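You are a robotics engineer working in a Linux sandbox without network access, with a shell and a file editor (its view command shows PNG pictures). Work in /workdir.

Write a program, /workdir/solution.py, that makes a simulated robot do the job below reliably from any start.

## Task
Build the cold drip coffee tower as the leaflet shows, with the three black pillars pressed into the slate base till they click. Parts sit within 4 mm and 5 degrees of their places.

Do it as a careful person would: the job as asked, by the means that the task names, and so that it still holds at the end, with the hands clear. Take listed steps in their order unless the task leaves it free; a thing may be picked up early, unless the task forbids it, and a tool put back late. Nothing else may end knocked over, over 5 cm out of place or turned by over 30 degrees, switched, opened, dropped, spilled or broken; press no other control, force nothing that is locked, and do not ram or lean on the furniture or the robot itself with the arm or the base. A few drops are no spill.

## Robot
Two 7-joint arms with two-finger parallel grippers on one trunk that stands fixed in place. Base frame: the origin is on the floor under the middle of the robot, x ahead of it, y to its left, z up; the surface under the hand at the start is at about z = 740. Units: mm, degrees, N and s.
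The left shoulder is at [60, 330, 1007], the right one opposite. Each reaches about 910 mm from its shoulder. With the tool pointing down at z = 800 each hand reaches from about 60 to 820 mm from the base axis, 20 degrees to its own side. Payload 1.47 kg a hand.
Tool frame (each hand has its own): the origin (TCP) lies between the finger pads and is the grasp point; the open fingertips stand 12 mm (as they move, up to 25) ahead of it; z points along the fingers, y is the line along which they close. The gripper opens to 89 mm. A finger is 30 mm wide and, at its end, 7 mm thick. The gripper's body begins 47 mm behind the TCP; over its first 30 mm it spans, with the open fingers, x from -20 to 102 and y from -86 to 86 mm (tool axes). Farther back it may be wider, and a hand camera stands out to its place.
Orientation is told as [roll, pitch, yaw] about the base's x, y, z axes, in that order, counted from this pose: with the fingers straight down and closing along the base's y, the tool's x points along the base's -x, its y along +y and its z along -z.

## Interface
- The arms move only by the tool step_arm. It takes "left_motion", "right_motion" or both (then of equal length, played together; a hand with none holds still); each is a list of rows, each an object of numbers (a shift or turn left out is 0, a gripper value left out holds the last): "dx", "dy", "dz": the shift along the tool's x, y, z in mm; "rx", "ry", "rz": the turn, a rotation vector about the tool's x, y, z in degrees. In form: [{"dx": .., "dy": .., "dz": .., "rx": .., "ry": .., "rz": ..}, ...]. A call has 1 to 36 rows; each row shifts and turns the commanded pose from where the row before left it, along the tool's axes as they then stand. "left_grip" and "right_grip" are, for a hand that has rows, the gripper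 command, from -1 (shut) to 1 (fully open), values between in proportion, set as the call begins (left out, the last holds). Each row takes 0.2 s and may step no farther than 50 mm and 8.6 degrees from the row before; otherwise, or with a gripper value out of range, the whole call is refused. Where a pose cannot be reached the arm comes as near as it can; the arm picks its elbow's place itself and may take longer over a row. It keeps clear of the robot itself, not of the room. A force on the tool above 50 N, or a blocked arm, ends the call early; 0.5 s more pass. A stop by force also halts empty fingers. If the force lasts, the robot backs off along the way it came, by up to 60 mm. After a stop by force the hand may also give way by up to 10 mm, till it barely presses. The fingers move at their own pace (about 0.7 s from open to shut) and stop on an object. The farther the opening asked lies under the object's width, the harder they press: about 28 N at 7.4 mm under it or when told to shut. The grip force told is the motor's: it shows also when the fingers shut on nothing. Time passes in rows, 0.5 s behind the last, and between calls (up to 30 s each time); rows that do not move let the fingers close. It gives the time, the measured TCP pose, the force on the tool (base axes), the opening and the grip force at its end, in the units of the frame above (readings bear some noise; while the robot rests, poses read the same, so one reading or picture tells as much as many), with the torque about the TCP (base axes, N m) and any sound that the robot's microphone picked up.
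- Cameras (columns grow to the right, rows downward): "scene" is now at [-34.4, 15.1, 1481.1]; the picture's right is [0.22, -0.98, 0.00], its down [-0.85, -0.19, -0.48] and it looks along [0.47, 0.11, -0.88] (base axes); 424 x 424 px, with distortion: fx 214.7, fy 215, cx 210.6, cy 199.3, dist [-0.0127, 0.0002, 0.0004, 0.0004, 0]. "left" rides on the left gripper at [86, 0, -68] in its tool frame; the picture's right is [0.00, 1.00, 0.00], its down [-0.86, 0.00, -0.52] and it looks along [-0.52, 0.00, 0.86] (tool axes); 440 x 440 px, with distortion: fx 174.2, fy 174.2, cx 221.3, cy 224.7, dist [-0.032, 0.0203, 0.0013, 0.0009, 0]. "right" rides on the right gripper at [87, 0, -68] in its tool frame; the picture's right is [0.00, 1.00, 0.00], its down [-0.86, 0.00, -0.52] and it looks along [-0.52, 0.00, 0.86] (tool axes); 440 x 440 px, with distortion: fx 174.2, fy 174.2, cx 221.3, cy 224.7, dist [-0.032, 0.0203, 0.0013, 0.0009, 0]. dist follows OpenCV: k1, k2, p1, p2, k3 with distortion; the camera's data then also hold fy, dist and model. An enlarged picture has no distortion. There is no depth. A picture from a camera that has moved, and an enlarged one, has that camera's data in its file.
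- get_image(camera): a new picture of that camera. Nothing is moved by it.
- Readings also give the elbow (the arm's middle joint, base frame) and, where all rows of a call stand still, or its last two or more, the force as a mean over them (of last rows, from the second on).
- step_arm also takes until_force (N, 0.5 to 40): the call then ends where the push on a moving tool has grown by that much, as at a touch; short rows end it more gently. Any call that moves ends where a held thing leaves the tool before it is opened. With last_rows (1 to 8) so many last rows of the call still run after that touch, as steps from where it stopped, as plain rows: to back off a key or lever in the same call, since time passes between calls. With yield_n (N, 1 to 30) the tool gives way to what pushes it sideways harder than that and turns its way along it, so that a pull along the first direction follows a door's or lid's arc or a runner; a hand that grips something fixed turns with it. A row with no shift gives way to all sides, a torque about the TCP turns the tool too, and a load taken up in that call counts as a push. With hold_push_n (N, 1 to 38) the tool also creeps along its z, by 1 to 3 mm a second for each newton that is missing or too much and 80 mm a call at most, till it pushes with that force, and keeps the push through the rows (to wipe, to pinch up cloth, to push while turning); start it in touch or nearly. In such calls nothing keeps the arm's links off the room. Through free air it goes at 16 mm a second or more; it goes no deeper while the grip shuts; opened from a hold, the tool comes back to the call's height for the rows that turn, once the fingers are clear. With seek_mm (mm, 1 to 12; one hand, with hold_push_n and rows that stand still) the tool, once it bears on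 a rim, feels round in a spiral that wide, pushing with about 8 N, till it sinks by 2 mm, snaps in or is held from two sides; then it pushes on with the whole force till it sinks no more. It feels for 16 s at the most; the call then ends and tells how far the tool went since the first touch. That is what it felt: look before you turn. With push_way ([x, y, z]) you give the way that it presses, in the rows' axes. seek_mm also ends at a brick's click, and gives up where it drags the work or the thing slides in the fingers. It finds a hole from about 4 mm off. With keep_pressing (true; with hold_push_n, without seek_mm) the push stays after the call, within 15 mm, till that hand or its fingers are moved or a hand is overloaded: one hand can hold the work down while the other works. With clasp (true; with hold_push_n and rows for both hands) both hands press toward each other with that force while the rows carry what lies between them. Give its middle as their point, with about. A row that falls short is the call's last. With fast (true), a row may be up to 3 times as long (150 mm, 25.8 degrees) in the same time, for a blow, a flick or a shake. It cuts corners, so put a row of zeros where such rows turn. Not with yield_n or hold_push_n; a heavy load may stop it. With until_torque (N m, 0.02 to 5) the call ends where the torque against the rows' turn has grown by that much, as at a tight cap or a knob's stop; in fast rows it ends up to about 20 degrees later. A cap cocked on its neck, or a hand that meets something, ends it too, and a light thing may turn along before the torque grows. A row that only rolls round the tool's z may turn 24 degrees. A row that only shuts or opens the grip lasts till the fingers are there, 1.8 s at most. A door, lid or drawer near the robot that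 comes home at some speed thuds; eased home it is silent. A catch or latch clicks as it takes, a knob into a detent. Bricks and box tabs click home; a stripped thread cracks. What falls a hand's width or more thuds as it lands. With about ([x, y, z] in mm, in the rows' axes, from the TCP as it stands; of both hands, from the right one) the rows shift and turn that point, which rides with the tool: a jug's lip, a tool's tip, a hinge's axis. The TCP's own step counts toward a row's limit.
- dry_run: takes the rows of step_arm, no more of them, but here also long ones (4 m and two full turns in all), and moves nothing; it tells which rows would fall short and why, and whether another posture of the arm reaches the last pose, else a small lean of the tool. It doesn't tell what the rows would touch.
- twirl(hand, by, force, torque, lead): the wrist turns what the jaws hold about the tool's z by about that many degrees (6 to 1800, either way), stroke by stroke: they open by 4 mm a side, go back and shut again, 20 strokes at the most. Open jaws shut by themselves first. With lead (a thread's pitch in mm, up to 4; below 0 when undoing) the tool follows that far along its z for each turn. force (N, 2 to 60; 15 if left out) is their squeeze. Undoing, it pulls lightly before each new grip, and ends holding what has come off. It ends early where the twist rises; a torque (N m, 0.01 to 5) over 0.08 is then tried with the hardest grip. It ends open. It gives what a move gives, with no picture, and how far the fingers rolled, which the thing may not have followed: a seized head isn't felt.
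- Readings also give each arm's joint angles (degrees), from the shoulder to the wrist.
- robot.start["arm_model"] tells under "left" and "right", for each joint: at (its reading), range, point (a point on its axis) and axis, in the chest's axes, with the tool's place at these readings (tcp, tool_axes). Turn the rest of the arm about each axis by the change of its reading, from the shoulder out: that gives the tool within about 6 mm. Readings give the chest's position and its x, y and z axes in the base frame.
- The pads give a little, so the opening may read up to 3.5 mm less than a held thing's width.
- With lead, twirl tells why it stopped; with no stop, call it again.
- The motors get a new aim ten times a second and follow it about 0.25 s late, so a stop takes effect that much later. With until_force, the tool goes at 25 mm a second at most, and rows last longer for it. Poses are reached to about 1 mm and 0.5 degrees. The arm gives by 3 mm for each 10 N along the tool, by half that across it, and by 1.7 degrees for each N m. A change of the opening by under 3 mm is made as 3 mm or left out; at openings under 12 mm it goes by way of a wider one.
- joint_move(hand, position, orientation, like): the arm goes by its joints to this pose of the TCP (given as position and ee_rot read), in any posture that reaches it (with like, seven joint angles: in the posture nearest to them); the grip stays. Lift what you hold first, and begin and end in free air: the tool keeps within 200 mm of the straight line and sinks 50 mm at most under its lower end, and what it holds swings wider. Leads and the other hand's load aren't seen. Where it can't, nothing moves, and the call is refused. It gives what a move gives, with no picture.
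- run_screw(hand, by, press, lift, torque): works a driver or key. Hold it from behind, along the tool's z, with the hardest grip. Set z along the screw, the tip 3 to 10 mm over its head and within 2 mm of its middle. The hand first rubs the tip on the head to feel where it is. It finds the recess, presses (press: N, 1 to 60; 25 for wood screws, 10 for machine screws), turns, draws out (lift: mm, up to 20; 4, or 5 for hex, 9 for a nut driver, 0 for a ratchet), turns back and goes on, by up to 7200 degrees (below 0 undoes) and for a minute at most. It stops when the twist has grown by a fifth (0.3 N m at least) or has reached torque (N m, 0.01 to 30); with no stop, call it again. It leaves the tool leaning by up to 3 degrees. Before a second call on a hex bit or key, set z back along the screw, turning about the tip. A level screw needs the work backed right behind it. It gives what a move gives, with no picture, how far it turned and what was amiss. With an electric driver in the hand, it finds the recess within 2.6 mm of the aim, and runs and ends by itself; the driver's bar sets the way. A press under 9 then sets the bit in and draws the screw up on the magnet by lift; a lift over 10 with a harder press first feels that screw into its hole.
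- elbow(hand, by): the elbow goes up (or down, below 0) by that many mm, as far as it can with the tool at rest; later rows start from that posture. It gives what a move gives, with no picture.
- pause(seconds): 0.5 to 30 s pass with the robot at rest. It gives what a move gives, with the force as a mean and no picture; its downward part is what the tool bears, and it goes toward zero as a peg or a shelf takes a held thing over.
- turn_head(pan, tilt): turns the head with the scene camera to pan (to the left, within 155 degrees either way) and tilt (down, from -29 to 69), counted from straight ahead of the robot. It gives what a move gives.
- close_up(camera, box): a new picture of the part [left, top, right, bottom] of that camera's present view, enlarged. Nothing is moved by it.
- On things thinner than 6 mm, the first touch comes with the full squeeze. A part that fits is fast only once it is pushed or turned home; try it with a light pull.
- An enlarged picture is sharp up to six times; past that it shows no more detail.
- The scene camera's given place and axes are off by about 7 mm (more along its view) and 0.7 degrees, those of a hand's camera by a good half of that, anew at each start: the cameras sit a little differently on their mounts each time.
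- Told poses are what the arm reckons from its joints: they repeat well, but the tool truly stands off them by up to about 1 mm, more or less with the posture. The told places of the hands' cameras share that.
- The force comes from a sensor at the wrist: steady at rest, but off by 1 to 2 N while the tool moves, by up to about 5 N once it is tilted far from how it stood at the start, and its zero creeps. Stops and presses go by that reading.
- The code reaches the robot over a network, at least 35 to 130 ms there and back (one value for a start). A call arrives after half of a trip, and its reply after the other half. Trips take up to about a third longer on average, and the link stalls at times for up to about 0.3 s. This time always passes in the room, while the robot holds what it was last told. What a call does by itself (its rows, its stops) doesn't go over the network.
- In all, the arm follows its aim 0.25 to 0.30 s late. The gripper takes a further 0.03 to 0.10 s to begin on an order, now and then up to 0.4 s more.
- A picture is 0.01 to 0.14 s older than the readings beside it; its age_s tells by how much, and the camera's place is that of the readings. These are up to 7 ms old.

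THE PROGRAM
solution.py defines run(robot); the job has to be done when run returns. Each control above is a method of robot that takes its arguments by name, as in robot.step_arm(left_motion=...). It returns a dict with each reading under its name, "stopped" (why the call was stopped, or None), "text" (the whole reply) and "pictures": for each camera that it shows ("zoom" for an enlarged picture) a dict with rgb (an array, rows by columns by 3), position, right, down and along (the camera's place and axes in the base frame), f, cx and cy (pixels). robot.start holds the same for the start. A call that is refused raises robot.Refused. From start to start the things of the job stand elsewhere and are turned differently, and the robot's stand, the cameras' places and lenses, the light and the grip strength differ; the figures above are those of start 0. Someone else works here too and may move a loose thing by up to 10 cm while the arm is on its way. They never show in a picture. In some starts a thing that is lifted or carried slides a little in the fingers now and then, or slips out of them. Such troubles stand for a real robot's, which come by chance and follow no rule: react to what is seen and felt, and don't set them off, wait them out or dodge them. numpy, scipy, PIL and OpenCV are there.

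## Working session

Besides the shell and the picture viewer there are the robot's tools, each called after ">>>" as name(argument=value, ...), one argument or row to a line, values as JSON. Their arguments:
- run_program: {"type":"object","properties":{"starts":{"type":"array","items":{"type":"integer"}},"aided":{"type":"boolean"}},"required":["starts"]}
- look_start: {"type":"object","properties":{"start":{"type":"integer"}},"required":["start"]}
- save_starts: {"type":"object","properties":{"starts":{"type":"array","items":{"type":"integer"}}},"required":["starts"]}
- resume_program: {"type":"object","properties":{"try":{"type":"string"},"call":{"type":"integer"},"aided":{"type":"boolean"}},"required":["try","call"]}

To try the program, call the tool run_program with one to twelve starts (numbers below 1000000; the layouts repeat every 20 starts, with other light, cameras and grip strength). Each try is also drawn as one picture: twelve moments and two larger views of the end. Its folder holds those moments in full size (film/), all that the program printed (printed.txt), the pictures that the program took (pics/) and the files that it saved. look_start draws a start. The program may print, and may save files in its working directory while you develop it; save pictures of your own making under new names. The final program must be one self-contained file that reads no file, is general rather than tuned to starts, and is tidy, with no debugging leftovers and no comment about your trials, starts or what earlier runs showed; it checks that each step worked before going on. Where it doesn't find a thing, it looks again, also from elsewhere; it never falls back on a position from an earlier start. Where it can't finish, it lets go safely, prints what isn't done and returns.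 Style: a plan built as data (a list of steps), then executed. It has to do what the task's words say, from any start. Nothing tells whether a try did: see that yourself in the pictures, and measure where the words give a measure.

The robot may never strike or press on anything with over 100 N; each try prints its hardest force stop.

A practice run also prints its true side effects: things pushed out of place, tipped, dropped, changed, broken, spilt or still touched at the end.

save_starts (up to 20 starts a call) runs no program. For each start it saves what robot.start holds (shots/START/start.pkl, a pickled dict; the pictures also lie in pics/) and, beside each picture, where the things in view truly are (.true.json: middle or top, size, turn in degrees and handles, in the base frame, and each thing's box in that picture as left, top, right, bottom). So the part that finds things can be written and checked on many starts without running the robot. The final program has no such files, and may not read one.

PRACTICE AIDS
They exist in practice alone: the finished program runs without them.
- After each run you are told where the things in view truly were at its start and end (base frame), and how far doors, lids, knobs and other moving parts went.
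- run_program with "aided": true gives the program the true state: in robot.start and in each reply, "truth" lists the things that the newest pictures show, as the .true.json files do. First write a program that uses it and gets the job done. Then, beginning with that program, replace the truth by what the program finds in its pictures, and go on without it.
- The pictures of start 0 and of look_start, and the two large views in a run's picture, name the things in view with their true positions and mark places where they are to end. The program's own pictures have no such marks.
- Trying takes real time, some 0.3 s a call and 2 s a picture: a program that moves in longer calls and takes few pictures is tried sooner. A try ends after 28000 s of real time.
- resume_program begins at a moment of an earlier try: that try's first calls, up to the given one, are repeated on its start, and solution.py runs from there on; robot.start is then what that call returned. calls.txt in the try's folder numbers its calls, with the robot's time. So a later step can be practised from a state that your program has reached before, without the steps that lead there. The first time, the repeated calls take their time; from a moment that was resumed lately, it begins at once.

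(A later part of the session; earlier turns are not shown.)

```bash
cd /workdir && cat src/g_build.py src/h_plan.py
```

```text
# ---------------------------------------------------------------- getting about

MARGIN = 18.0


class Mover:
    """Takes the hands about without touching anything, and to where their cameras see what is wanted."""

    def __init__(self, robot):
        self.arms = [Arm(robot, "left"), Arm(robot, "right")]
        self.scene = Scene()

    def other(self, arm):
        return self.arms[1 - self.arms.index(arm)]

    def arms_for(self, point):
        """Both arms, first the one on whose side of the base the point lies."""
        return sorted(self.arms, key=lambda arm: arm.inward * (point[1] - self.scene.base.pose[1, 3]))

    def lifts(self, arm, poses):
        """How far each pose has to rise for the hand and its load to be clear of everything."""
        return lift_needed(apply(poses, arm.skin()), self.scene.besides(arm.load), MARGIN)

    def above(self, arm, pose):
        return raised(pose, self.lifts(arm, pose[None])[0])

    def travel(self, arm, goal):
        """Goes over whatever lies between, and ends as near over the goal as is clear."""
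        goal = self.above(arm, goal)
        way = arm.straight_way(goal)
        heights = way[:, 2, 3] + self.lifts(arm, way)
        index = np.arange(len(way))
        slopes = np.linspace(-16, 16, 33)[:, None, None]
        way[:, 2, 3] = (heights + slopes * (index[:, None] - index)).max(2).min(0)
        if distance(way[0], arm.aim) > 3:
            arm.go(way[0], pace=15)
        arm.go(*way[1:], pace=22 if arm.load else 30)
        if distance(way[-1], goal) > 3:
            arm.go(goal, pace=15)

    def park(self, arm):
        """Takes an arm out of the other's way, over the near outer corner of the board on its side."""
        pose = arm.facing_out(self.scene.board_of(arm).point(340) - (140, arm.inward * 130, 0), 5)
        if distance(arm.aim, pose) > 5:
            self.travel(arm, pose)
            if abs(arm.joints[2]) > 12:
                arm.swing_to(pose)

    def stand_off(self, arm, point, away, twist):
        """Takes the hand to where its camera has the point in the free part of its picture, if it can get there."""
        seen_at = apply(arm.camera.mount, away * unit(np.array([0, -0.25, 1])))
        poses = np.array([arm.facing_out(point, lean) @ turn(z=twist * arm.inward) @ shift(*-seen_at)
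                          for lean in range(0, 50, 5)])
        poses[:, 2, 3] += self.lifts(arm, poses)
        rays = unit(point - apply(poses, arm.camera.mount[:3, 3]))
        costs = arm.postures(poses)[2] + 25 * length(rays[:, :2]) ** 2
        if np.isinf(costs.min()):
            return False
        self.park(self.other(arm))
        self.travel(arm, poses[costs.argmin()])
        return True

    def views(self, arm, point, outline, standpoints):
        """Pictures of what lies inside an outline, for each distance and twist of the hand."""
        return [arm.camera.look(outline) for away, twist in standpoints if self.stand_off(arm, point, away, twist)]

    def overview(self, ahead, inward):
        """A wide picture from each hand, high over the table."""
        for arm in self.arms:
            arm.go(raised(arm.aim, max(TABLE + 370 - arm.aim[2, 3], 1)))
        for arm in self.arms[::-1]:
            arm.swing_to(arm.facing_out(arm.shoulder * (1, 1, 0) + (ahead, arm.inward * inward, TABLE + 370), 25))
        return [arm.camera.look_at(self.scene.table) for arm in self.arms]

    def survey(self, ahead, inward, twist):
        """Finds everything on the table, and how the cameras sit on the hands."""
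        scene = self.scene
        scene.find_furniture(self.overview(ahead, inward))
        for arm in self.arms:
            self.park(arm)
        for arm in self.arms[::-1]:
            board, base = scene.board_of(arm), scene.base
            outline = apply(board.pose, BOARD.outline(60, 1, inset=-30)[0])
            kit = self.views(arm, board.point(30), outline, ((440, twist), (400, twist + 70)))
            outline = apply(base.pose, BASE.solids[0].outline(12, 1, inset=-15)[0])
            scene.calibrate(self.views(arm, base.point(24), outline, ((260, 100), (330, 0), (200, 0), (260, -100))))
            scene.find_kit(board, kit)

    def look_round(self):
        for standpoint in ((400, 0, 0), (320, 100, -40), (470, 60, 35)):
            try:
                return self.survey(*standpoint)
            except Failure as failure:
                trouble = failure
        raise trouble

    def look_for(self, thing):
        """Looks for a thing that is not where it was: round that place, from other sides, then farther off."""
        last = np.array([*thing.middle[:2], TABLE + 30])
        for x, y, twist in ((0, 0, -30), (0, 0, -80), (0, 220, -30), (0, -220, -30), (180, 0, -30), (-180, 0, -30)):
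            centre = last + (x, y, 0)
            outline = centre + circle(0, 190).outline(0, 1)[0]
            views = self.views(self.arms_for(centre)[0], centre, outline, ((400, twist), (360, twist + 80)))
            if views and self.scene.find_again(thing, views, centre):
                return
        raise Failure(f"the {thing.kind.name} is nowhere to be seen")


# ---------------------------------------------------------------- building

LEANS = (0, 12, 22, 32, 42)
SPINS = range(0, 360, 10)
SIDE_GRASPS = (*product((-120, -105, -90, -75, 90, 105, 120), (0, 12)), (-60, 15), (75, 15))
SIDE_STEPS = ((0, 0), (1.8, 0), (-0.9, 1.6), (-0.9, -1.6))
MOST_FAILURES = 7


class Builder(Mover):
    """`tower` holds the parts that are in place, by their steps; `lost` those things that have to be looked for."""

    def __init__(self, robot):
        super().__init__(robot)
        self.refused, self.chance = robot.Refused, np.random.default_rng(0)
        self.tower, self.lost, self.begun, self.failures = {}, [], None, 0

    def carriers(self, step):
        return [self.tower[below] for below in step.onto] or [self.scene.base]

    def seat(self, step):
        """The pose that the step's part is to have, from the places at which it meets its carriers."""
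        points = np.array([apply(carrier.pose @ shift(z=step.depth), step.seat) for carrier in self.carriers(step)])
        centre = shift(*points.mean(0) - (0, 0, step.depth))
        if len(points) == 1:
            return centre
        spots, found = np.array(PILLAR_SPOTS) @ (1, 1j), points[:, :2] @ (1, 1j)
        yaw = np.angle(np.vdot(spots - spots.mean(), found - found.mean()), deg=True)
        return centre @ turn(z=yaw) @ shift(-spots.mean().real, -spots.mean().imag)

    def misplacement(self, step, thing):
        """How far the part is from its seat at its foot, at its top, or at a pillar's hole."""
        points = [(0, 0, 0), (0, 0, thing.kind.height)] if thing.kind.round else [(*spot, 0) for spot in PILLAR_SPOTS]
        return length(apply(thing.pose, points) - apply(self.seat(step), points)).max()

    def confirm(self, arm, things):
        """Measures the things from where the hand is; those that are not there count as lost."""
        missing = self.scene.measure(arm, things)
        if any(thing in self.tower.values() for thing in missing):
            self.lost.append(self.scene.base)
        fast = [thing for step, thing in self.tower.items() if step.click]
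        self.lost += [thing for thing in missing if thing not in fast]
        if missing:
            raise Failure(f"the {missing[0].kind.name} is not where it was")

    # -- choosing a grasp

    def costs(self, arm, thing, poses, grasps, left_out=()):
        """How awkward it is to have the hand at the part, and to come down to it, for each pose and grasp.
        After failures chance plays a part, so that the same thing is not tried over and over."""
        tools = poses @ grasps
        points = apply(tools, hand_skin(jaw_opening(thing.kind, grasps[0])))
        room = clearance(points, self.scene.besides(thing, *left_out), 20)
        hovers = tools.copy()
        both = np.concatenate([points, apply(tools @ inverse(grasps), thing.kind.skin)], 1)
        hovers[:, 2, 3] += np.maximum(lift_needed(both, self.scene.besides(thing), MARGIN), 60)
        strain = np.maximum(arm.postures(tools)[2], arm.postures(hovers)[2])
        costs = strain + ((20 - room) / 5) ** 2 + self.failures * self.chance.random(len(tools))
        return np.where((room > 1) & (tools[:, 2, 2] < -0.6), costs, np.inf)

    def best_spin(self, arm, step, thing, grasp):
        """The cost of the easiest way that the part may be turned in its seat, and that turn."""
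        turns = np.array([turn(z=spin) for spin in (SPINS if thing.kind.round else (0,))])
        costs = self.costs(arm, thing, self.seat(step) @ turns, grasp[None], self.carriers(step))
        return costs.min(), turns[costs.argmin()]

    def placing_cost(self, arm, step, thing, grasp):
        return self.best_spin(arm, step, thing, grasp)[0] + ((180 - tilt(grasp)) / 16) ** 2

    def grasps(self, arm, step, thing):
        """Ways to take the part, with their costs. One that has fallen over is taken from the side."""
        kind = thing.kind
        for lean, spins in product(LEANS, [SPINS] if kind.round else [(0,), (180,)]):
            grasps = np.array([grasp_pose(kind, spin, lean) for spin in spins])
            costs = self.costs(arm, thing, thing.pose, grasps)
            grasp = grasps[costs.argmin()]
            yield costs.min() + self.placing_cost(arm, step, thing, grasp), grasp
        for lean, lower in SIDE_GRASPS if kind.round and tilt(thing.pose) > 35 else ():
            grasps = np.array([side_grasp(kind, spin, lean, lower) for spin in SPINS])
            costs = self.costs(arm, thing, thing.pose, grasps) + 10 * (1 + (thing.pose @ grasps)[:, 2, 2])
            yield costs.min() + ((abs(lean) - 90) / 15) ** 2 + lower / 4, grasps[costs.argmin()]

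    def choose(self, step):
        """The part, arm and grasp with which the step is easiest. A part that has been begun with goes first."""
        loose = [part for part in self.scene.parts if part.kind is step.kind and part not in self.tower.values()]
        options = []
        for thing in loose:
            for arm in self.arms_for(thing.middle):
                found = [(cost + 100 * (thing is not self.begun), thing, arm, grasp)
                         for cost, grasp in self.grasps(arm, step, thing) if np.isfinite(cost)]
                options += found
                if found:
                    break
        if not options:
            raise Failure(f"no hand can bring the {step.kind.name} to its place")
        return min(options, key=lambda option: option[0])[1:]

    # -- taking

    def hover(self, arm, thing, grasp, pose):
        opening = jaw_opening(thing.kind, grasp)
        if abs(arm.opening - opening) > 2:
            arm.grip(opening)
        self.travel(arm, pose)

    def close_on(self, arm, thing, grasp, start=None):
        """Goes to a part from a start, or else from straight above, and shuts the fingers."""
        tool, opening = thing.pose @ grasp, arm.opening
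        arm.go(raised(tool, arm.gap(tool)) if start is None else start, pace=8)
        arm.go(tool, pace=5, until_force=6)
        arm.settle(tool, (0, 0, 15))
        off = inverse(arm.pose) @ tool
        arm.grip(0)
        if abs(arm.opening - jaw_width(thing.kind, grasp)) > 4:
            arm.grip(opening)
            raise Failure(f"the fingers missed the {thing.kind.name}")
        arm.load, arm.hold, arm.source = thing, shift(off[0, 3], 0, off[2, 3]) @ inverse(grasp), arm.pose

    def fetch(self, step):
        """Picks up a part for the step, and returns the arm that holds it."""
        thing, arm, grasp = self.choose(step)
        self.begun = thing
        self.park(self.other(arm))
        tops = [carrier.point(carrier.kind.height) for carrier in self.carriers(step)]
        if len(tops) > 1 and self.stand_off(arm, np.mean(tops, 0), 210, 0):
            self.confirm(arm, self.carriers(step))
        self.hover(arm, thing, grasp, raised(thing.pose @ grasp, 50))
        self.confirm(arm, [thing])
        self.scene.bring_to_rest(thing)
        self.close_on(arm, thing, grasp)
        arm.go(raised(arm.aim, 28), pace=4, until_force=10)
        return arm

    def meeting(self, giver, step):
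        """Where a hand best holds out its load, with the top toward the other hand, and that hand's grasp."""
        taker, thing, given = self.other(giver), giver.load, inverse(giver.hold)
        lean = min(LEANS, key=lambda lean: self.placing_cost(taker, step, thing, grasp_pose(thing.kind, 0, lean)))
        grasps = np.array([grasp_pose(thing.kind, spin, lean) for spin in SPINS[::3]])
        room = np.minimum(room_between_hands(thing.kind, given, grasps), 8)
        slanted = np.array([shift(380, 0, TABLE + 350) @ turn(x=slant * taker.inward) for slant in (20, 35, 50, 65)])
        poses = turned(slanted, SPINS[::2])
        costs = np.where(room > 1, (8 - room) ** 2, np.inf)
        for arm, tools in ((giver, poses[:, None] @ given), (taker, poses[:, None] @ grasps)):
            strain = arm.postures(tools.reshape(-1, 4, 4))[2].reshape(len(poses), -1)
            costs = costs + np.where(tools[..., 1, 2] * arm.inward > 0.3, strain, np.inf)
        if np.isinf(costs.min()):
            self.put_back(giver)
            raise Failure(f"the hands cannot pass the {thing.kind.name} between them")
        pose, grasp = np.unravel_index(costs.argmin(), costs.shape)
        return poses[pose] @ given, grasps[grasp]

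    def hand_over(self, giver, step):
        """Passes a part that is held from the side to the other hand, which takes it from its top."""
        taker, thing = self.other(giver), giver.load
        offer, grasp = self.meeting(giver, step)
        self.park(taker)
        self.travel(giver, offer)
        self.scene.measure_load(giver)
        start = thing.pose @ raised(grasp, thing.kind.height - thing.kind.grip[2] + 20)
        self.hover(taker, thing, grasp, start)
        self.close_on(taker, thing, grasp, start)
        taker.source = taker.facing_out(raised(giver.source, thing.kind.grip[2])[:3, 3], 180 - tilt(grasp))
        giver.release()
        giver.go(giver.aim @ shift(z=-100), pace=10)
        return taker

    # -- placing

    def put(self, arm, step):
        """Carries the load to its seat, looks at both, and sets it in."""
        self.park(self.other(arm))
        cost, spin = self.best_spin(arm, step, arm.load, inverse(arm.hold))
        if np.isinf(cost):
            self.put_back(arm)
            raise Failure(f"the {step.name} cannot be brought to its place as it is held")

        def seated():
            return self.seat(step) @ spin @ inverse(arm.hold)

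        aside = shift(*-50 * unit(seated()[:3, 0] * (1, 1, 0)))
        self.travel(arm, aside @ raised(seated(), step.depth + 30))
        self.confirm(arm, self.carriers(step))
        self.scene.measure_load(arm)
        self.travel(arm, seated())
        for x, y in SIDE_STEPS:
            over = shift(x, y, step.depth + 3) @ seated()
            arm.go(over, pace=5, until_force=6)
            arm.settle(over, arm.foot)
            if (self.press_home if step.click else self.lower)(arm, seated()):
                return
            arm.go(raised(arm.aim, over[2, 3] - arm.aim[2, 3]), pace=4)
        raise Failure(f"the {step.name} does not go into its place")

    def lower(self, arm, seated):
        """Goes down till the load bears, and leans on it a little. Tells whether it has gone in."""
        while True:
            arm.move(raised(arm.aim, -arm.gap(seated) - 4), pace=1.2, until_force=3.5)
            touch = arm.gap(seated)
            if touch > 2.5:
                arm.move(raised(arm.aim, -3), pace=1.5)
            if arm.gap(seated) <= 2.5 or arm.gap(seated) > touch - 1.5:
                return arm.gap(seated) <= 2.5

    def press_home(self, arm, seated):
        """Finds the hole under the load, and presses it in. Tells whether it has clicked."""
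        arm.clicked, free = False, arm.force[2]
        arm.move(raised(arm.aim, -arm.gap(seated)), pace=1.2, until_force=3.5)
        arm.push(seated, free + 8)
        if arm.gap(seated) > 9:
            arm.move(arm.pose, pace=6)
            arm.seek()
        if arm.gap(seated) < 9.5:
            arm.push(seated, free + 45)
        arm.move(raised(arm.pose, -1), pace=6)
        return arm.clicked

    def let_go(self, arm, carriers=()):
        """Opens the fingers, just high enough for them to clear the load's carriers, and backs off."""
        opened = hand_skin(jaw_opening(arm.load.kind, arm.hold))
        rise = lift_needed(apply(arm.pose[None], opened), carriers, 2)[0]
        thing, resting = arm.load, arm.load.pose
        if rise > 0:
            arm.go(raised(arm.aim, rise), pace=3)
        arm.release()
        thing.pose = resting
        arm.go(self.above(arm, raised(arm.aim, 30)), pace=6)

    def put_back(self, arm):
        self.travel(arm, arm.source)
        arm.go(raised(arm.source, 25), pace=5)
        arm.move(raised(arm.source, -30), pace=3, until_force=4)
        self.let_go(arm)

    def straighten(self, arm, step, pillar):
        """A pillar can click in askew; then it is taken again and set upright."""
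        grasp = inverse(arm.hold)
        for _ in range(3):
            self.confirm(arm, [self.scene.base])
            self.confirm(arm, [pillar])
            if self.misplacement(step, pillar) < 2:
                return
            self.close_on(arm, pillar, grasp)
            wanted = self.seat(step) @ turn(z=bearing(pillar.pose[:3, 0])) @ inverse(arm.hold)
            wanted = raised(wanted, arm.gap(wanted))
            arm.move(wanted, pace=1)
            arm.move(arm.correction(wanted), pace=1)
            self.let_go(arm)

    # -- one step after the other

    def carry_out(self, step):
        arm = next((arm for arm in self.arms if arm.load), None)
        if arm and arm.load.kind is not step.kind:
            return self.put_back(arm)
        arm = arm or self.fetch(step)
        if is_sideways(arm.hold):
            arm = self.hand_over(arm, step)
        thing = arm.load
        self.put(arm, step)
        if step.click:
            self.tower[step] = thing
        self.let_go(arm, self.carriers(step))
        if step.click:
            return self.straighten(arm, step, thing)
        self.confirm(arm, [thing])
        if self.misplacement(step, thing) > 4:
            raise Failure(f"the {step.name} does not sit right")
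        self.tower[step] = thing

    def back_off(self):
        """Takes the hands up clear of everything. A load that has left the fingers counts as lost."""
        for arm in self.arms:
            arm.rest()
            if arm.has_lost_load():
                self.lost.append(arm.load)
                arm.release()
            lift = self.lifts(arm, arm.aim[None])[0]
            if lift > 2:
                arm.go(raised(arm.aim, lift), pace=5, until_force=10)

    def find_lost(self):
        """Looks for the lost things. The tower goes with its base; a part that has left the tower is put in anew."""
        while self.lost:
            thing, before = self.lost[0], self.lost[0].pose
            self.look_for(thing)
            self.lost.pop(0)
            if thing is self.scene.base:
                for part in self.tower.values():
                    part.pose = thing.pose @ inverse(before) @ part.pose
            elif distance(thing.pose, before) > 10:
                self.tower = {step: part for step, part in self.tower.items() if part is not thing}

    def undone(self, plan):
        return [step for step in plan if step not in self.tower]

    def build(self, plan):
        """Carries out the first step that is not done, till none is left or one has failed too often."""
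        most_done = 0
        while self.undone(plan):
            try:
                if self.failures:
                    self.back_off()
                    self.find_lost()
                self.carry_out(self.undone(plan)[0])
                if len(self.tower) > most_done:
                    most_done, self.failures = len(self.tower), 0
            except (Failure, self.refused):
                self.failures += 1
                if self.failures > MOST_FAILURES:
                    raise

    def withdraw(self):
        """Sets down whatever is still held, and takes both hands away."""
        self.back_off()
        for arm in sorted(self.arms, key=lambda arm: not arm.load):
            if arm.load:
                self.put_back(arm)
            self.park(arm)
# ---------------------------------------------------------------- the plan, in the leaflet's order

@dataclass(frozen=True, eq=False)
class Step:
    """A part goes `depth` deep into its `seat`, given in the frame of the parts that it goes `onto`, or of the base."""
    name: str
    kind: Kind
    onto: tuple
    seat: tuple
    depth: float
    click: bool = False


ORDINALS = ("first", "second", "third")
PLAN = [
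    Step("beaker", BEAKER, (), (0, 0, 24), 6),
    *(black := [Step(f"{ordinal} black pillar", BLACK_PILLAR, (), (*spot, 12), 12, click=True)
                for ordinal, spot in zip(ORDINALS, PILLAR_SPOTS)]),
    lower_deck := Step("lower deck", DECK, black, (0, 0, 107), 23),
    cup := Step("grounds cup", CUP, [lower_deck], (0, 0, -12), 22),
    Step("drip screen", SCREEN, [cup], (0, 0, 50), 17),
    *(brass := [Step(f"{ordinal} brass pillar", BRASS_PILLAR, [below], (0, 0, 117), 13)
                for ordinal, below in zip(ORDINALS, black)]),
    upper_deck := Step("upper deck", DECK, brass, (0, 0, 85), 14),
    tank := Step("water tank", TANK, [upper_deck], (0, 0, -24), 9),
    Step("lid", LID, [tank], (0, 0, 89), 7),
]


def run(robot):
    builder = Builder(robot)
    try:
        builder.look_round()
        builder.build(PLAN)
    except (Failure, robot.Refused) as failure:
        print(f"Gave up: {failure}. Not done: {', '.join(step.name for step in builder.undone(PLAN))}.")
    try:
        if builder.scene.base:
            builder.withdraw()
    except (Failure, robot.Refused) as failure:
        print(f"The hands could not be taken clear: {failure}.")
```

```bash
cd /workdir && cat tools/mock.py tmp/dev_log.py tools/brief.sh tools/build.py
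```

```text
"""Offline check of the planner: ideal robot, truth as sight. mock.py [fall] starts..."""
import sys,glob,pickle,json,os,time
os.environ['OMP_NUM_THREADS']='1'; os.environ['OPENBLAS_NUM_THREADS']='1'
for f in sorted(glob.glob('/workdir/src/*.py')): exec(compile(open(f).read(),f,'exec'))
src=open('/workdir/tmp/dev_log.py').read()
exec(src[src.index('KINDS ='):src.index('class Spy')]); exec(src[src.index('def truth_pose'):src.index('SHOTS = []')])
FALL=sys.argv[1]=='fall'
class Mock:
    Refused=KeyError
    def __init__(s,n):
        s.start=pickle.load(open(f'/workdir/shots/{n}/start.pkl','rb'))
        s.truth=[t for f in sorted(glob.glob(f'/workdir/shots/{n}/pics/*.true.json')) for t in json.load(open(f))['things']]
        if not any('rack' in t['name'] for t in s.truth):
            c=[t for t in s.truth if 'peg' in t['name']][0]['centre']; s.truth.append(dict(name='bamboo rack board',centre=[c[0],c[1]+530,751],size=[250,320,22],yaw=-90,tilt=0))
        s.things=[]
        for t in s.truth:
            if t['name'] in KINDS:
                P=truth_pose(t)
                if not any(x.kind.name==t['name'] and distance(x.pose,P)<30 for x in s.things): s.things.append(Thing(KINDS[t['name']],P))
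ST={}
Camera.look=lambda s,p:1
def ff(s,v):
    T=R.things; s.base=[t for t in T if t.kind is BASE][0]; s.boards=[t for t in T if t.kind in KITS]
    c=np.mean([b.pose for b in s.boards],0)[:3,3]
    s.fixtures=[Thing(LEAFLET,shift(175)@shift(*c)),*(Thing(CLUTTER,b.pose) for b in s.boards)]
def fk(s,board,v):
    if len(v)<2: ST['bad'].append('kit views')
    s.parts+=[t for t in R.things if t.kind in KITS[board.kind]]
    s.fixtures=[t for t in s.fixtures if t.kind is not CLUTTER or distance(t.pose,board.pose)>1]
def cal(s,v):
    if len(v)<4: ST['bad'].append('calib views')
Scene.find_furniture=ff; Scene.find_kit=fk; Scene.calibrate=cal; Scene.measure=lambda *a:[]; Scene.measure_load=lambda *a:None
def fa(s,t,v,c):
    if len(v)<2: ST['bad'].append('find views')
    return True
Scene.find_again=fa
def move(s,*poses,pace=30.,**o):
    rows=s.rows(poses,pace); ST['t']+=len(rows)*.2+.8
    way=np.array([blend(a,b,k) for a,b in zip([s.aim,*poses],poses) for k in (.5,1)])
    q,p,strain=s.postures(way)
    ST['stretch']=max(ST['stretch'],length(p[:,5]-s.shoulder).max()); ST['j6']=min(ST['j6'],q[:,5].min()); ST['j7']=max(ST['j7'],abs(q[:,6]).max()); ST['j5']=max(ST['j5'],abs(q[:,4]).max())
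    if np.isinf(strain).any(): ST['bad'].append((ST['step'],s.side,way[np.isinf(strain)][0][:3,3].round().tolist(),q[np.isinf(strain)][0].round().tolist()))
    s.aim=s.pose=poses[-1]; s.joints=q[-1]
    if s.load: s.load.pose=s.pose@s.hold
Arm.move=move
def grip(s,o): s.opening=o or ST['w']; ST['t']+=1.2
Arm.grip=grip; Arm.rest=lambda s:None
Arm.swing_to=lambda s,p:(setattr(s,'aim',p),setattr(s,'pose',p))
Builder.lower=Builder.press_home=lambda s,arm,seated:(arm.move(seated,pace=1.2),True)[1]
_c=Builder.close_on
def close_on(s,arm,thing,grasp):
    ST['w']=jaw_width(thing.kind,grasp)
    ST['out'].append(f"{thing.kind.name.split()[-1][:3]}:{arm.side[0]}{180-tilt(grasp):.0f}"); _c(s,arm,thing,grasp)
Builder.close_on=close_on
for n in map(int,sys.argv[1+FALL:]):
    ST.update(t=0,stretch=0,j6=180,j7=0,j5=0,bad=[],out=[],step='look'); t0=time.time(); rng=np.random.default_rng(n)
    R=Mock(n); b=Builder(R)
    try:
        b.look_round()
        for step in PLAN:
            ST['step']=step.name
            if FALL and step.kind.round:
                t=[p for p in b.scene.parts if p.kind is step.kind and p not in b.tower.values()][0]; b.begun=t; k=t.kind; old=t.pose
                for _ in range(200):
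                    c=old[:3,3]+rng.uniform(-100,100,3); t.pose=shift(*c)@turn(z=rng.uniform(0,360))@turn(y={LID:139,SCREEN:122}.get(k,90))@shift(z=-k.height/2)
                    pts=apply(t.pose,k.skin); g=b.scene.ground(t.middle[None],t)[0]; t.pose=raised(t.pose,g-pts[:,2].min())
                    if lift_needed(apply(t.pose[None],k.skin),b.scene.besides(t),0)[0]<1: break
                b.look_for(t)
                try: b.choose(step)
                except Failure: ST['out'].append('NOGRASP'); t.pose=old
            b.carry_out(step)
        b.withdraw()
    except Failure as e: print('   FAIL',e)
    print(n,' '.join(ST['out']),*[f"{k}={ST[k]:.0f}" for k in ('t','stretch','j5','j6','j7')],f'cpu{time.time()-t0:.0f}',ST['bad'][:3],flush=True)
# ---- dev: logging wrapper
import pickle, time, traceback
LOGF = open('log.txt', 'w')
def log(*a):
    print(*a, file=LOGF, flush=True)
KINDS = {k.name: k for k in (BASE, DECK, BLACK_PILLAR, BRASS_PILLAR, BEAKER, CUP, SCREEN, TANK, LID, PEG_BOARD, RACK_BOARD)}
class Spy:
    def __init__(s, robot):
        s.r = robot; s.start = robot.start; s.Refused = robot.Refused; s.n = 0; s.truth = robot.start.get('truth') or []; s.clock = 0; s.calls=[]
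    def __getattr__(s, name):
        def call(**kw):
            try: r = getattr(s.r, name)(**kw)
            except s.Refused as e: log('REFUSED', name, e); raise
            s.n += 1; s.clock = r.get('clock', s.clock)
            if r.get('truth'): s.truth = r['truth']
            s.calls.append((s.n, name, {k: v for k, v in r.items() if k not in ('pictures', 'text')}))
            h = 'left' if 'left_motion' in kw or kw.get('hand') == 'left' or kw.get('camera') == 'left' else 'right'
            extra = [l for l in r['text'].split('\n') if not l.startswith(('left_', 'right_', 'clock', 'chest', 'head', 'left j', 'right j'))]
            if name in ('get_image', 'close_up'): log(f'  #{s.n} {s.clock} {name} {h}')
            elif name == 'dry_run': log(f'  #{s.n}', extra)
            else:
                o = {k: (round(v,2) if isinstance(v,float) else v) for k, v in kw.items() if not k.endswith('motion') and k not in ('like', 'position', 'orientation', 'hand', 'push_way')}
                x = ' '.join(extra).replace('the force on the tool changed by as much as was asked', 'touch').split('; the commanded')[0]
                log(f'  #{s.n} {s.clock} {h[0]} n{len(kw.get(h + "_motion", []))}', o or '', r[h + '_position'], r[h + '_ee_rot'], 'F', r[h + '_ft_force'], 'M', r[h + '_wrist_torque'], 'op', r[h + '_opening'], 'J', np.round(r[h + '_joint angles']).astype(int).tolist(), x[:200])
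                if 'heard' in r['text'] and 'snap' not in r['text']: log('HEARD', s.n, [l for l in extra if 'heard' in l])
            return r
        return call
def truth_pose(t):
    k = KINDS[t['name']]; c = np.array(t['centre'], float)
    yaw = t['yaw'] + (90 if 'board' in t['name'] else 0)
    P = shift(*c) @ turn(y=-t['tilt'] if t['tilt'] > 8 else 0) @ turn(z=yaw)
    return P @ shift(0, -{'slate base': 7.5, 'walnut deck': 15.5}.get(t['name'], 0), -t['size'][2] / 2)
SHOTS = []
def versus(kind, pose):
    c = apply(pose, (0, {'slate base': 7.5, 'walnut deck': 15.5}.get(kind.name, 0), kind.height / 2))
    T = [t for t in SPY.truth if t['name'] == kind.name]
    if not T: return ''
    t = min(T, key=lambda t: length(c - t['centre']))
    return f"err {(c - t['centre']).round(1)} ttilt {t['tilt']}"
_view = View.__init__
def _v(self, camera, picture):
    _view(self, camera, picture); arm = camera.arm; S = BUILDER.scene
    things = [t for t in (S.base, *S.boards, *S.parts) if t]
    SHOTS.append(dict(tag=STACK[-1] if STACK else '', stack=list(STACK), side=arm.side, pic=picture, opening=arm.opening, truth=SPY.truth, n=SPY.n, error=camera.error,
                      world=[(t.kind.name, t.pose) for t in things], load=things.index(arm.load) if arm.load else None, hold=arm.hold))
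View.__init__ = _v
_srun = Search.run
def _s(self, *g):
    t0 = time.process_time(); m = _srun(self, *g); mid = (0, 0, self.kind.height / 2)
    moved = (apply(m.pose, mid) - (apply(g[0], mid) if len(g) == 1 else 0)).round(1)
    log(f'    see[{len(SHOTS) - 1}] {self.kind.name} share {m.share:.2f} n{m.seen} col {self.colour_scores(m.pose[None], 0)[0]:.2f} {"moved" if len(g) == 1 else "at"} {moved} tilt {tilt(m.pose):.1f}', versus(self.kind, m.pose), f'{time.process_time() - t0:.0f}s')
    return m
Search.run = _s
_mis = Builder.misplacement
def _m(self, step, thing):
    v = _mis(self, step, thing); log(f'    misplaced {v:.1f}'); return v
Builder.misplacement = _m
_init = Builder.__init__
def _i(self, robot):
    global BUILDER
    BUILDER = self; _init(self, robot)
Builder.__init__ = _i
_run = run
def run(robot):
    global SPY
    SPY = Spy(robot)
    t0 = time.process_time()
    try: _run(SPY)
    except Exception: log(traceback.format_exc()); print(traceback.format_exc()[-600:])
    finally:
        pickle.dump(dict(shots=SHOTS, calls=SPY.calls, start={k: v for k, v in robot.start.items()}), open('data.pkl', 'wb'))
        print('calls', SPY.n, 'clock', SPY.clock, 'cpu', round(time.process_time() - t0), 'pics', len(SHOTS), 'failures', FAILS)
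STACK, FAILS = [], []
def _trace(cls, name, quiet=False):
    f = getattr(cls, name)
    def g(self, *a, **k):
        if not quiet: log(name.upper(), *[getattr(x, 'name', None) or getattr(getattr(x, 'kind', None), 'name', None) or getattr(x, 'side', '') for x in a], getattr(self, 'side', ''))
        STACK.append(name)
        try: return f(self, *a, **k)
        except Failure as e:
            if not getattr(e, 'told', 0): log('FAILURE in', name, e); FAILS.append(str(e)[:60]); e.told = 1
            raise
        finally: STACK.pop()
    setattr(cls, name, g)
for _n in ('carry_out', 'hand_over', 'press_home', 'lower', 'put_back', 'survey', 'look_for', 'back_off', 'straighten', 'withdraw'): _trace(Builder, _n)
for _n in ('fetch', 'put', 'let_go', 'overview', 'close_on'): _trace(Builder, _n, True)
for _n in ('measure', 'measure_load'): _trace(Scene, _n, True)
_trace(Arm, 'seek')
_cal = Scene.calibrate
def _c(self, views):
    _cal(self, views); e = views[0].camera.error; log('  camera', e[:3, 3].round(1), rotation_vector(e).round(2), 'base', versus(BASE, self.base.pose))
Scene.calibrate = _c
#!/bin/bash
grep -v "^  #\|^PARK\|^PUT\|^LET_GO\|^INSERT" $1/log.txt | cut -c1-${2:-170}
import sys,glob
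text='\n\n'.join(open(f).read().strip('\n')+'\n' for f in sorted(glob.glob('/workdir/src/*.py')))
for f in sys.argv[1:]: text+='\n\n'+open(f).read()
open('/workdir/solution.py','w').write(text)
compile(text,'solution.py','exec')
print(len(text.split('\n')),'lines')
```

```bash
cd /workdir && sed -i 's/def close_on(s,arm,thing,grasp):/def close_on(s,arm,thing,grasp,*start):/; s/_c(s,arm,thing,grasp)$/_c(s,arm,thing,grasp,*start)/' tools/mock.py && python3 tools/build.py tmp/dev_log.py && (timeout 560 python3 tools/mock.py fall 0 2 4 > tmp/f0.txt 2>&1 & timeout 560 python3 tools/mock.py fall 1 3 5 > tmp/f1.txt 2>&1; wait; cat tmp/f0.txt tmp/f1.txt)
```

```text
1506 lines
0 bea:r120 bea:l0 pil:l105 pil:r22 pil:l105 pil:r12 pil:l90 pil:r0 dec:l0 NOGRASP cup:r12 NOGRASP scr:r12 pil:r22 pil:r12 pil:r90 pil:l0 dec:l0 tan:r90 tan:l0 lid:r120 lid:l0 t=664 stretch=638 j5=81 j6=16 j7=165 cpu142 []
2 bea:r105 bea:l0 pil:l0 pil:l90 pil:r32 pil:l90 pil:r32 dec:l0 NOGRASP cup:r22 scr:r120 scr:l0 pil:r12 pil:r105 pil:l0 pil:r90 pil:l0 dec:l12 NOGRASP tan:r32 lid:r120 lid:l0 t=667 stretch=649 j5=85 j6=24 j7=161 cpu167 [('drip screen', 'right', [505.0, -26.0, 956.0], [26.0, 53.0, 0.0, 42.0, 17.0, 120.0, 83.0]), ('drip screen', 'right', [470.0, -97.0, 1092.0], [10.0, 54.0, 0.0, 37.0, 53.0, 147.0, 106.0]), ('second brass pillar', 'right', [491.0, -39.0, 1101.0], [11.0, 65.0, 0.0, 38.0, 85.0, 145.0, -82.0])]
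4 bea:r105 bea:l0 pil:l90 pil:r0 pil:l90 pil:r0 pil:l90 pil:r0 dec:l0 cup:r90 cup:l0 scr:r120 scr:l0 pil:r75 pil:l0 pil:r90 pil:l0 pil:r90 pil:l0 dec:l0 NOGRASP tan:r0 lid:r120 lid:l0 t=762 stretch=649 j5=93 j6=4 j7=158 cpu146 [('grounds cup', 'right', [459.0, -88.0, 1123.0], [11.0, 47.0, 0.0, 41.0, 52.0, 144.0, 81.0]), ('second brass pillar', 'right', [480.0, -54.0, 1137.0], [10.0, 52.0, 0.0, 41.0, 68.0, 141.0, 90.0]), ('third brass pillar', 'right', [548.0, -47.0, 984.0], [36.0, 51.0, 0.0, 38.0, -13.0, 117.0, 18.0])]
1 bea:r90 bea:l0 pil:l0 pil:l90 pil:r32 pil:l105 pil:r12 dec:l0 cup:r90 cup:l0 NOGRASP scr:r22 pil:r90 pil:l0 pil:r90 pil:l0 pil:r90 pil:l0 dec:l0 tan:r90 tan:l0 lid:r120 lid:l0 t=746 stretch=649 j5=83 j6=22 j7=165 cpu132 [('beaker', 'right', [520.0, -51.0, 967.0], [23.0, 52.0, 0.0, 42.0, 18.0, 121.0, 68.0]), ('beaker', 'right', [470.0, -55.0, 1126.0], [11.0, 51.0, 0.0, 41.0, 63.0, 142.0, 87.0])]
3 NOGRASP bea:r12 pil:l90 pil:r0 pil:l90 pil:r12 pil:l105 pil:r0 dec:l0 NOGRASP cup:r12 NOGRASP scr:r12 pil:r90 pil:l12 pil:r90 pil:l0 pil:r75 pil:l0 dec:l0 tan:r90 tan:l12 lid:r120 lid:l12 t=689 stretch=618 j5=74 j6=13 j7=168 cpu153 []
5 bea:r90 bea:l0 pil:l90 pil:r0 pil:l90 pil:r22 pil:l90 pil:r12 dec:l0 cup:r90 cup:l0 scr:r120 scr:l0 pil:r90 pil:l0 pil:r90 pil:l0 pil:r75 pil:l0 dec:l0 tan:r90 tan:l0 lid:r120 lid:l0 t=795 stretch=649 j5=80 j6=16 j7=165 cpu147 [('beaker', 'right', [494.0, -3.0, 1002.0], [48.0, 50.0, 0.0, 41.0, -25.0, 122.0, -4.0]), ('beaker', 'right', [466.0, -58.0, 1126.0], [12.0, 50.0, 0.0, 41.0, 61.0, 142.0, 86.0])]
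```

>>> run_program(
  starts=[0,3,5,8],
  aided=true,
)

```text
start 0: the program ran to its end; ended at 702 s after 377 calls; force stops 0; side effects: none; picture: runs/014_start0/film.png
truly, at the start (base frame, mm): slate base middle [494.0, 193.0, 755.0], turned 179.0 degrees; brass pillar middle [411.0, -10.0, 797.0], turned -90.0 degrees; brass pillar middle [521.0, -10.0, 797.0], turned -90.0 degrees; brass pillar middle [631.0, -10.0, 797.0], turned -90.0 degrees; walnut deck middle [439.0, 465.0, 765.0], turned -90.0 degrees; walnut deck middle [603.0, 465.0, 765.0], turned -90.0 degrees; glass beaker middle [657.0, -69.0, 782.0], turned -94.0 degrees; grounds cup middle [533.0, -189.0, 797.0], turned -90.0 degrees; drip screen middle [495.0, -115.0, 761.0], turned 71.0 degrees; water tank middle [400.0, -211.0, 796.0], turned 150.0 degrees; tank lid middle [400.0, -74.0, 763.0], turned -11.0 degrees; black pillar middle [411.0, 330.0, 815.0], turned -90.0 degrees; black pillar middle [521.0, 330.0, 815.0], turned -90.0 degrees; black pillar middle [631.0, 330.0, 815.0], turned -90.0 degrees; bamboo peg board middle [521.0, -105.0, 763.0], turned -90.0 degrees; bamboo rack board middle [521.0, 425.0, 751.0], turned -90.0 degrees
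truly, at the end (base frame, mm): slate base middle [494.0, 193.0, 755.0], turned 179.0 degrees; brass pillar middle [494.0, 145.0, 919.0], turned 80.0 degrees; brass pillar middle [557.0, 222.0, 919.0], turned 160.0 degrees; brass pillar middle [433.0, 224.0, 919.0], turned -130.0 degrees; walnut deck middle [495.0, 185.0, 864.0], turned 180.0 degrees; walnut deck middle [495.0, 186.0, 959.0], turned 179.0 degrees; glass beaker middle [494.0, 202.0, 798.0], turned -4.0 degrees; grounds cup middle [495.0, 202.0, 881.0], turned -170.0 degrees; drip screen middle [496.0, 203.0, 910.0], turned 162.0 degrees; water tank middle [496.0, 202.0, 978.0], turned -70.0 degrees; tank lid middle [496.0, 203.0, 1035.0], turned 109.0 degrees; black pillar middle [494.0, 144.0, 817.0], turned -71.0 degrees; black pillar middle [557.0, 222.0, 817.0], turned -130.0 degrees; black pillar middle [433.0, 223.0, 817.0], turned -180.0 degrees; bamboo peg board middle [521.0, -105.0, 763.0], turned -90.0 degrees; bamboo rack board middle [521.0, 425.0, 751.0], turned -90.0 degrees
calls 377 clock 702.4 cpu 110 pics 81 failures ['the fingers missed the drip screen', 'the drip screen is not where it was']

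start 3: the program ran to its end; ended at 677 s after 354 calls; force stops 0; side effects: none; picture: runs/014_start3/film.png
truly, at the start (base frame, mm): slate base middle [600.0, 50.0, 755.0], turned 74.0 degrees; brass pillar middle [491.0, -107.0, 797.0], turned -90.0 degrees; brass pillar middle [601.0, -107.0, 797.0], turned -90.0 degrees; brass pillar middle [711.0, -106.0, 797.0], turned -90.0 degrees; walnut deck middle [496.0, 354.0, 765.0], turned -85.0 degrees; walnut deck middle [660.0, 368.0, 765.0], turned -85.0 degrees; glass beaker middle [716.0, -169.0, 782.0], turned 100.0 degrees; grounds cup middle [614.0, -285.0, 797.0], turned -90.0 degrees; drip screen middle [610.0, -205.0, 761.0], turned -112.0 degrees; water tank middle [710.0, -285.0, 800.0], turned -90.0 degrees; tank lid middle [459.0, -213.0, 763.0], turned -108.0 degrees; black pillar middle [481.0, 217.0, 815.0], turned -85.0 degrees; black pillar middle [590.0, 227.0, 815.0], turned -85.0 degrees; black pillar middle [700.0, 236.0, 815.0], turned -85.0 degrees; bamboo peg board middle [601.0, -202.0, 763.0], turned -90.0 degrees; bamboo rack board middle [582.0, 321.0, 751.0], turned -85.0 degrees
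truly, at the end (base frame, mm): slate base middle [600.0, 50.0, 755.0], turned 74.0 degrees; brass pillar middle [554.0, 64.0, 919.0], turned -180.0 degrees; brass pillar middle [647.0, 101.0, 919.0], turned 171.0 degrees; walnut deck middle [593.0, 52.0, 959.0], turned 74.0 degrees; walnut deck middle [593.0, 52.0, 864.0], turned 74.0 degrees; glass beaker middle [608.0, 48.0, 798.0], turned 80.0 degrees; grounds cup middle [609.0, 47.0, 881.0], turned -30.0 degrees; drip screen middle [609.0, 46.0, 910.0], turned 29.0 degrees; water tank middle [609.0, 48.0, 978.0], turned -61.0 degrees; tank lid middle [609.0, 49.0, 1035.0], turned 11.0 degrees; black pillar middle [646.0, 101.0, 817.0], turned -58.0 degrees; black pillar middle [612.0, -18.0, 817.0], turned 161.0 degrees; black pillar middle [554.0, 63.0, 817.0], turned -118.0 degrees; bamboo peg board middle [601.0, -202.0, 763.0], turned -90.0 degrees; bamboo rack board middle [582.0, 321.0, 751.0], turned -85.0 degrees
calls 354 clock 677.1 cpu 104 pics 75 failures []

start 5: the program ran to its end; ended at 569 s after 272 calls; force stops 0; side effects: none; picture: runs/014_start5/film.png
truly, at the start (base frame, mm): slate base middle [510.0, 172.0, 755.0], turned 30.0 degrees; brass pillar middle [411.0, -10.0, 797.0], turned -90.0 degrees; brass pillar middle [521.0, -10.0, 797.0], turned -90.0 degrees; brass pillar middle [631.0, -10.0, 797.0], turned -90.0 degrees; walnut deck middle [439.0, 465.0, 765.0], turned -90.0 degrees; walnut deck middle [603.0, 465.0, 765.0], turned -90.0 degrees; glass beaker middle [603.0, -113.0, 782.0], turned -179.0 degrees; grounds cup middle [533.0, -189.0, 797.0], turned -90.0 degrees; drip screen middle [397.0, -203.0, 761.0], turned -114.0 degrees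; water tank middle [629.0, -189.0, 800.0], turned -90.0 degrees; tank lid middle [515.0, -102.0, 763.0], turned -109.0 degrees; black pillar middle [411.0, 330.0, 815.0], turned -90.0 degrees; black pillar middle [521.0, 330.0, 815.0], turned -90.0 degrees; black pillar middle [631.0, 330.0, 815.0], turned -90.0 degrees; bamboo rack board middle [521.0, 425.0, 751.0], turned -90.0 degrees; bamboo peg board middle [521.0, -105.0, 763.0], turned -90.0 degrees
truly, at the end (base frame, mm): slate base middle [510.0, 172.0, 755.0], turned 30.0 degrees; brass pillar middle [411.0, -10.0, 797.0], turned -90.0 degrees; brass pillar middle [521.0, -10.0, 797.0], turned -90.0 degrees; brass pillar middle [631.0, -10.0, 797.0], turned -90.0 degrees; walnut deck middle [439.0, 465.0, 765.0], turned -90.0 degrees; walnut deck middle [603.0, 465.0, 765.0], turned -90.0 degrees; glass beaker middle [514.0, 167.0, 798.0], turned -30.0 degrees; grounds cup middle [533.0, -189.0, 797.0], turned -90.0 degrees; drip screen middle [397.0, -203.0, 761.0], turned -114.0 degrees; water tank middle [629.0, -189.0, 800.0], turned -90.0 degrees; tank lid middle [515.0, -102.0, 763.0], turned -109.0 degrees; black pillar middle [486.0, 214.0, 817.0], turned 71.0 degrees; black pillar middle [578.0, 179.0, 817.0], turned 159.0 degrees; black pillar middle [471.0, 116.0, 817.0], turned -1.0 degrees; bamboo peg board middle [521.0, -105.0, 763.0], turned -90.0 degrees; bamboo rack board middle [521.0, 425.0, 751.0], turned -90.0 degrees
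Gave up: the left arm did not get through (stopped in row 11 (left hand): the force on the tool changed by as much as was asked; the commanded pose now lies on the row's line, as far along as the tool got). Not done: lower deck, grounds cup, drip screen, first brass pillar, second brass pillar, third brass pillar, upper deck, water tank, lid.
calls 272 clock 569.3 cpu 120 pics 65 failures ['a walnut deck is not to be seen', 'the left arm did not get through (stopped in row 11 (left ha', 'the left arm did not get through (stopped in row 11 (left ha', 'the left arm did not get through (stopped in row 11 (left ha', 'the left arm did not get through (stopped in row 11 (left ha', 'the left arm did not get through (stopped in row 11 (left ha', 'the left arm did not get through (stopped in row 11 (left ha', 'the left arm did not get through (stopped in row 11 (left ha', 'the left arm did not get through (stopped in row 11 (left ha']

start 8: the program ran to its end; ended at 651 s after 365 calls; force stops 0; side effects: none; picture: runs/014_start8/film.png
truly, at the start (base frame, mm): slate base middle [465.0, 111.0, 755.0], turned -29.0 degrees; brass pillar middle [435.0, -61.0, 797.0], turned -90.0 degrees; brass pillar middle [545.0, -62.0, 797.0], turned -90.0 degrees; brass pillar middle [655.0, -63.0, 797.0], turned -90.0 degrees; walnut deck middle [434.0, 410.0, 765.0], turned -89.0 degrees; walnut deck middle [598.0, 413.0, 765.0], turned -89.0 degrees; glass beaker middle [618.0, -134.0, 782.0], turned -84.0 degrees; grounds cup middle [555.0, -241.0, 797.0], turned -90.0 degrees; drip screen middle [510.0, -151.0, 761.0], turned 118.0 degrees; water tank middle [651.0, -242.0, 800.0], turned -90.0 degrees; tank lid middle [387.0, -170.0, 763.0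], turned 73.0 degrees; black pillar middle [408.0, 275.0, 815.0], turned -89.0 degrees; black pillar middle [518.0, 276.0, 815.0], turned -89.0 degrees; black pillar middle [628.0, 278.0, 815.0], turned -89.0 degrees; bamboo peg board middle [544.0, -157.0, 763.0], turned -90.0 degrees; bamboo rack board middle [517.0, 371.0, 751.0], turned -89.0 degrees
truly, at the end (base frame, mm): slate base middle [465.0, 111.0, 755.0], turned -29.0 degrees; brass pillar middle [505.0, 55.0, 919.0], turned 80.0 degrees; brass pillar middle [397.0, 115.0, 918.0], turned -19.0 degrees; brass pillar middle [654.0, -64.0, 797.0], turned -82.0 degrees; walnut deck middle [434.0, 410.0, 765.0], turned -89.0 degrees; walnut deck middle [469.0, 118.0, 864.0], turned -29.0 degrees; glass beaker middle [462.0, 104.0, 798.0], turned 94.0 degrees; grounds cup middle [462.0, 105.0, 881.0], turned -153.0 degrees; drip screen middle [461.0, 104.0, 910.0], turned 67.0 degrees; water tank middle [651.0, -242.0, 800.0], turned -90.0 degrees; tank lid middle [387.0, -170.0, 763.0], turned 73.0 degrees; black pillar middle [488.0, 153.0, 817.0], turned -49.0 degrees; black pillar middle [505.0, 55.0, 817.0], turned -171.0 degrees; black pillar middle [396.0, 115.0, 817.0], turned 29.0 degrees; bamboo peg board middle [544.0, -157.0, 763.0], turned -90.0 degrees; bamboo rack board middle [517.0, 371.0, 751.0], turned -89.0 degrees
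Gave up: the third brass pillar does not go into its place. Not done: third brass pillar, upper deck, water tank, lid.
calls 365 clock 650.7 cpu 91 pics 65 failures ['the right arm did not get through (it fell short)', 'the right arm did not get through (it fell short)', 'the right arm did not get through (it fell short)', 'the right arm did not get through (it fell short)', 'the right arm did not get through (it fell short)', 'the third brass pillar does not go into its place', 'the third brass pillar does not go into its place', 'the third brass pillar does not go into its place']
```

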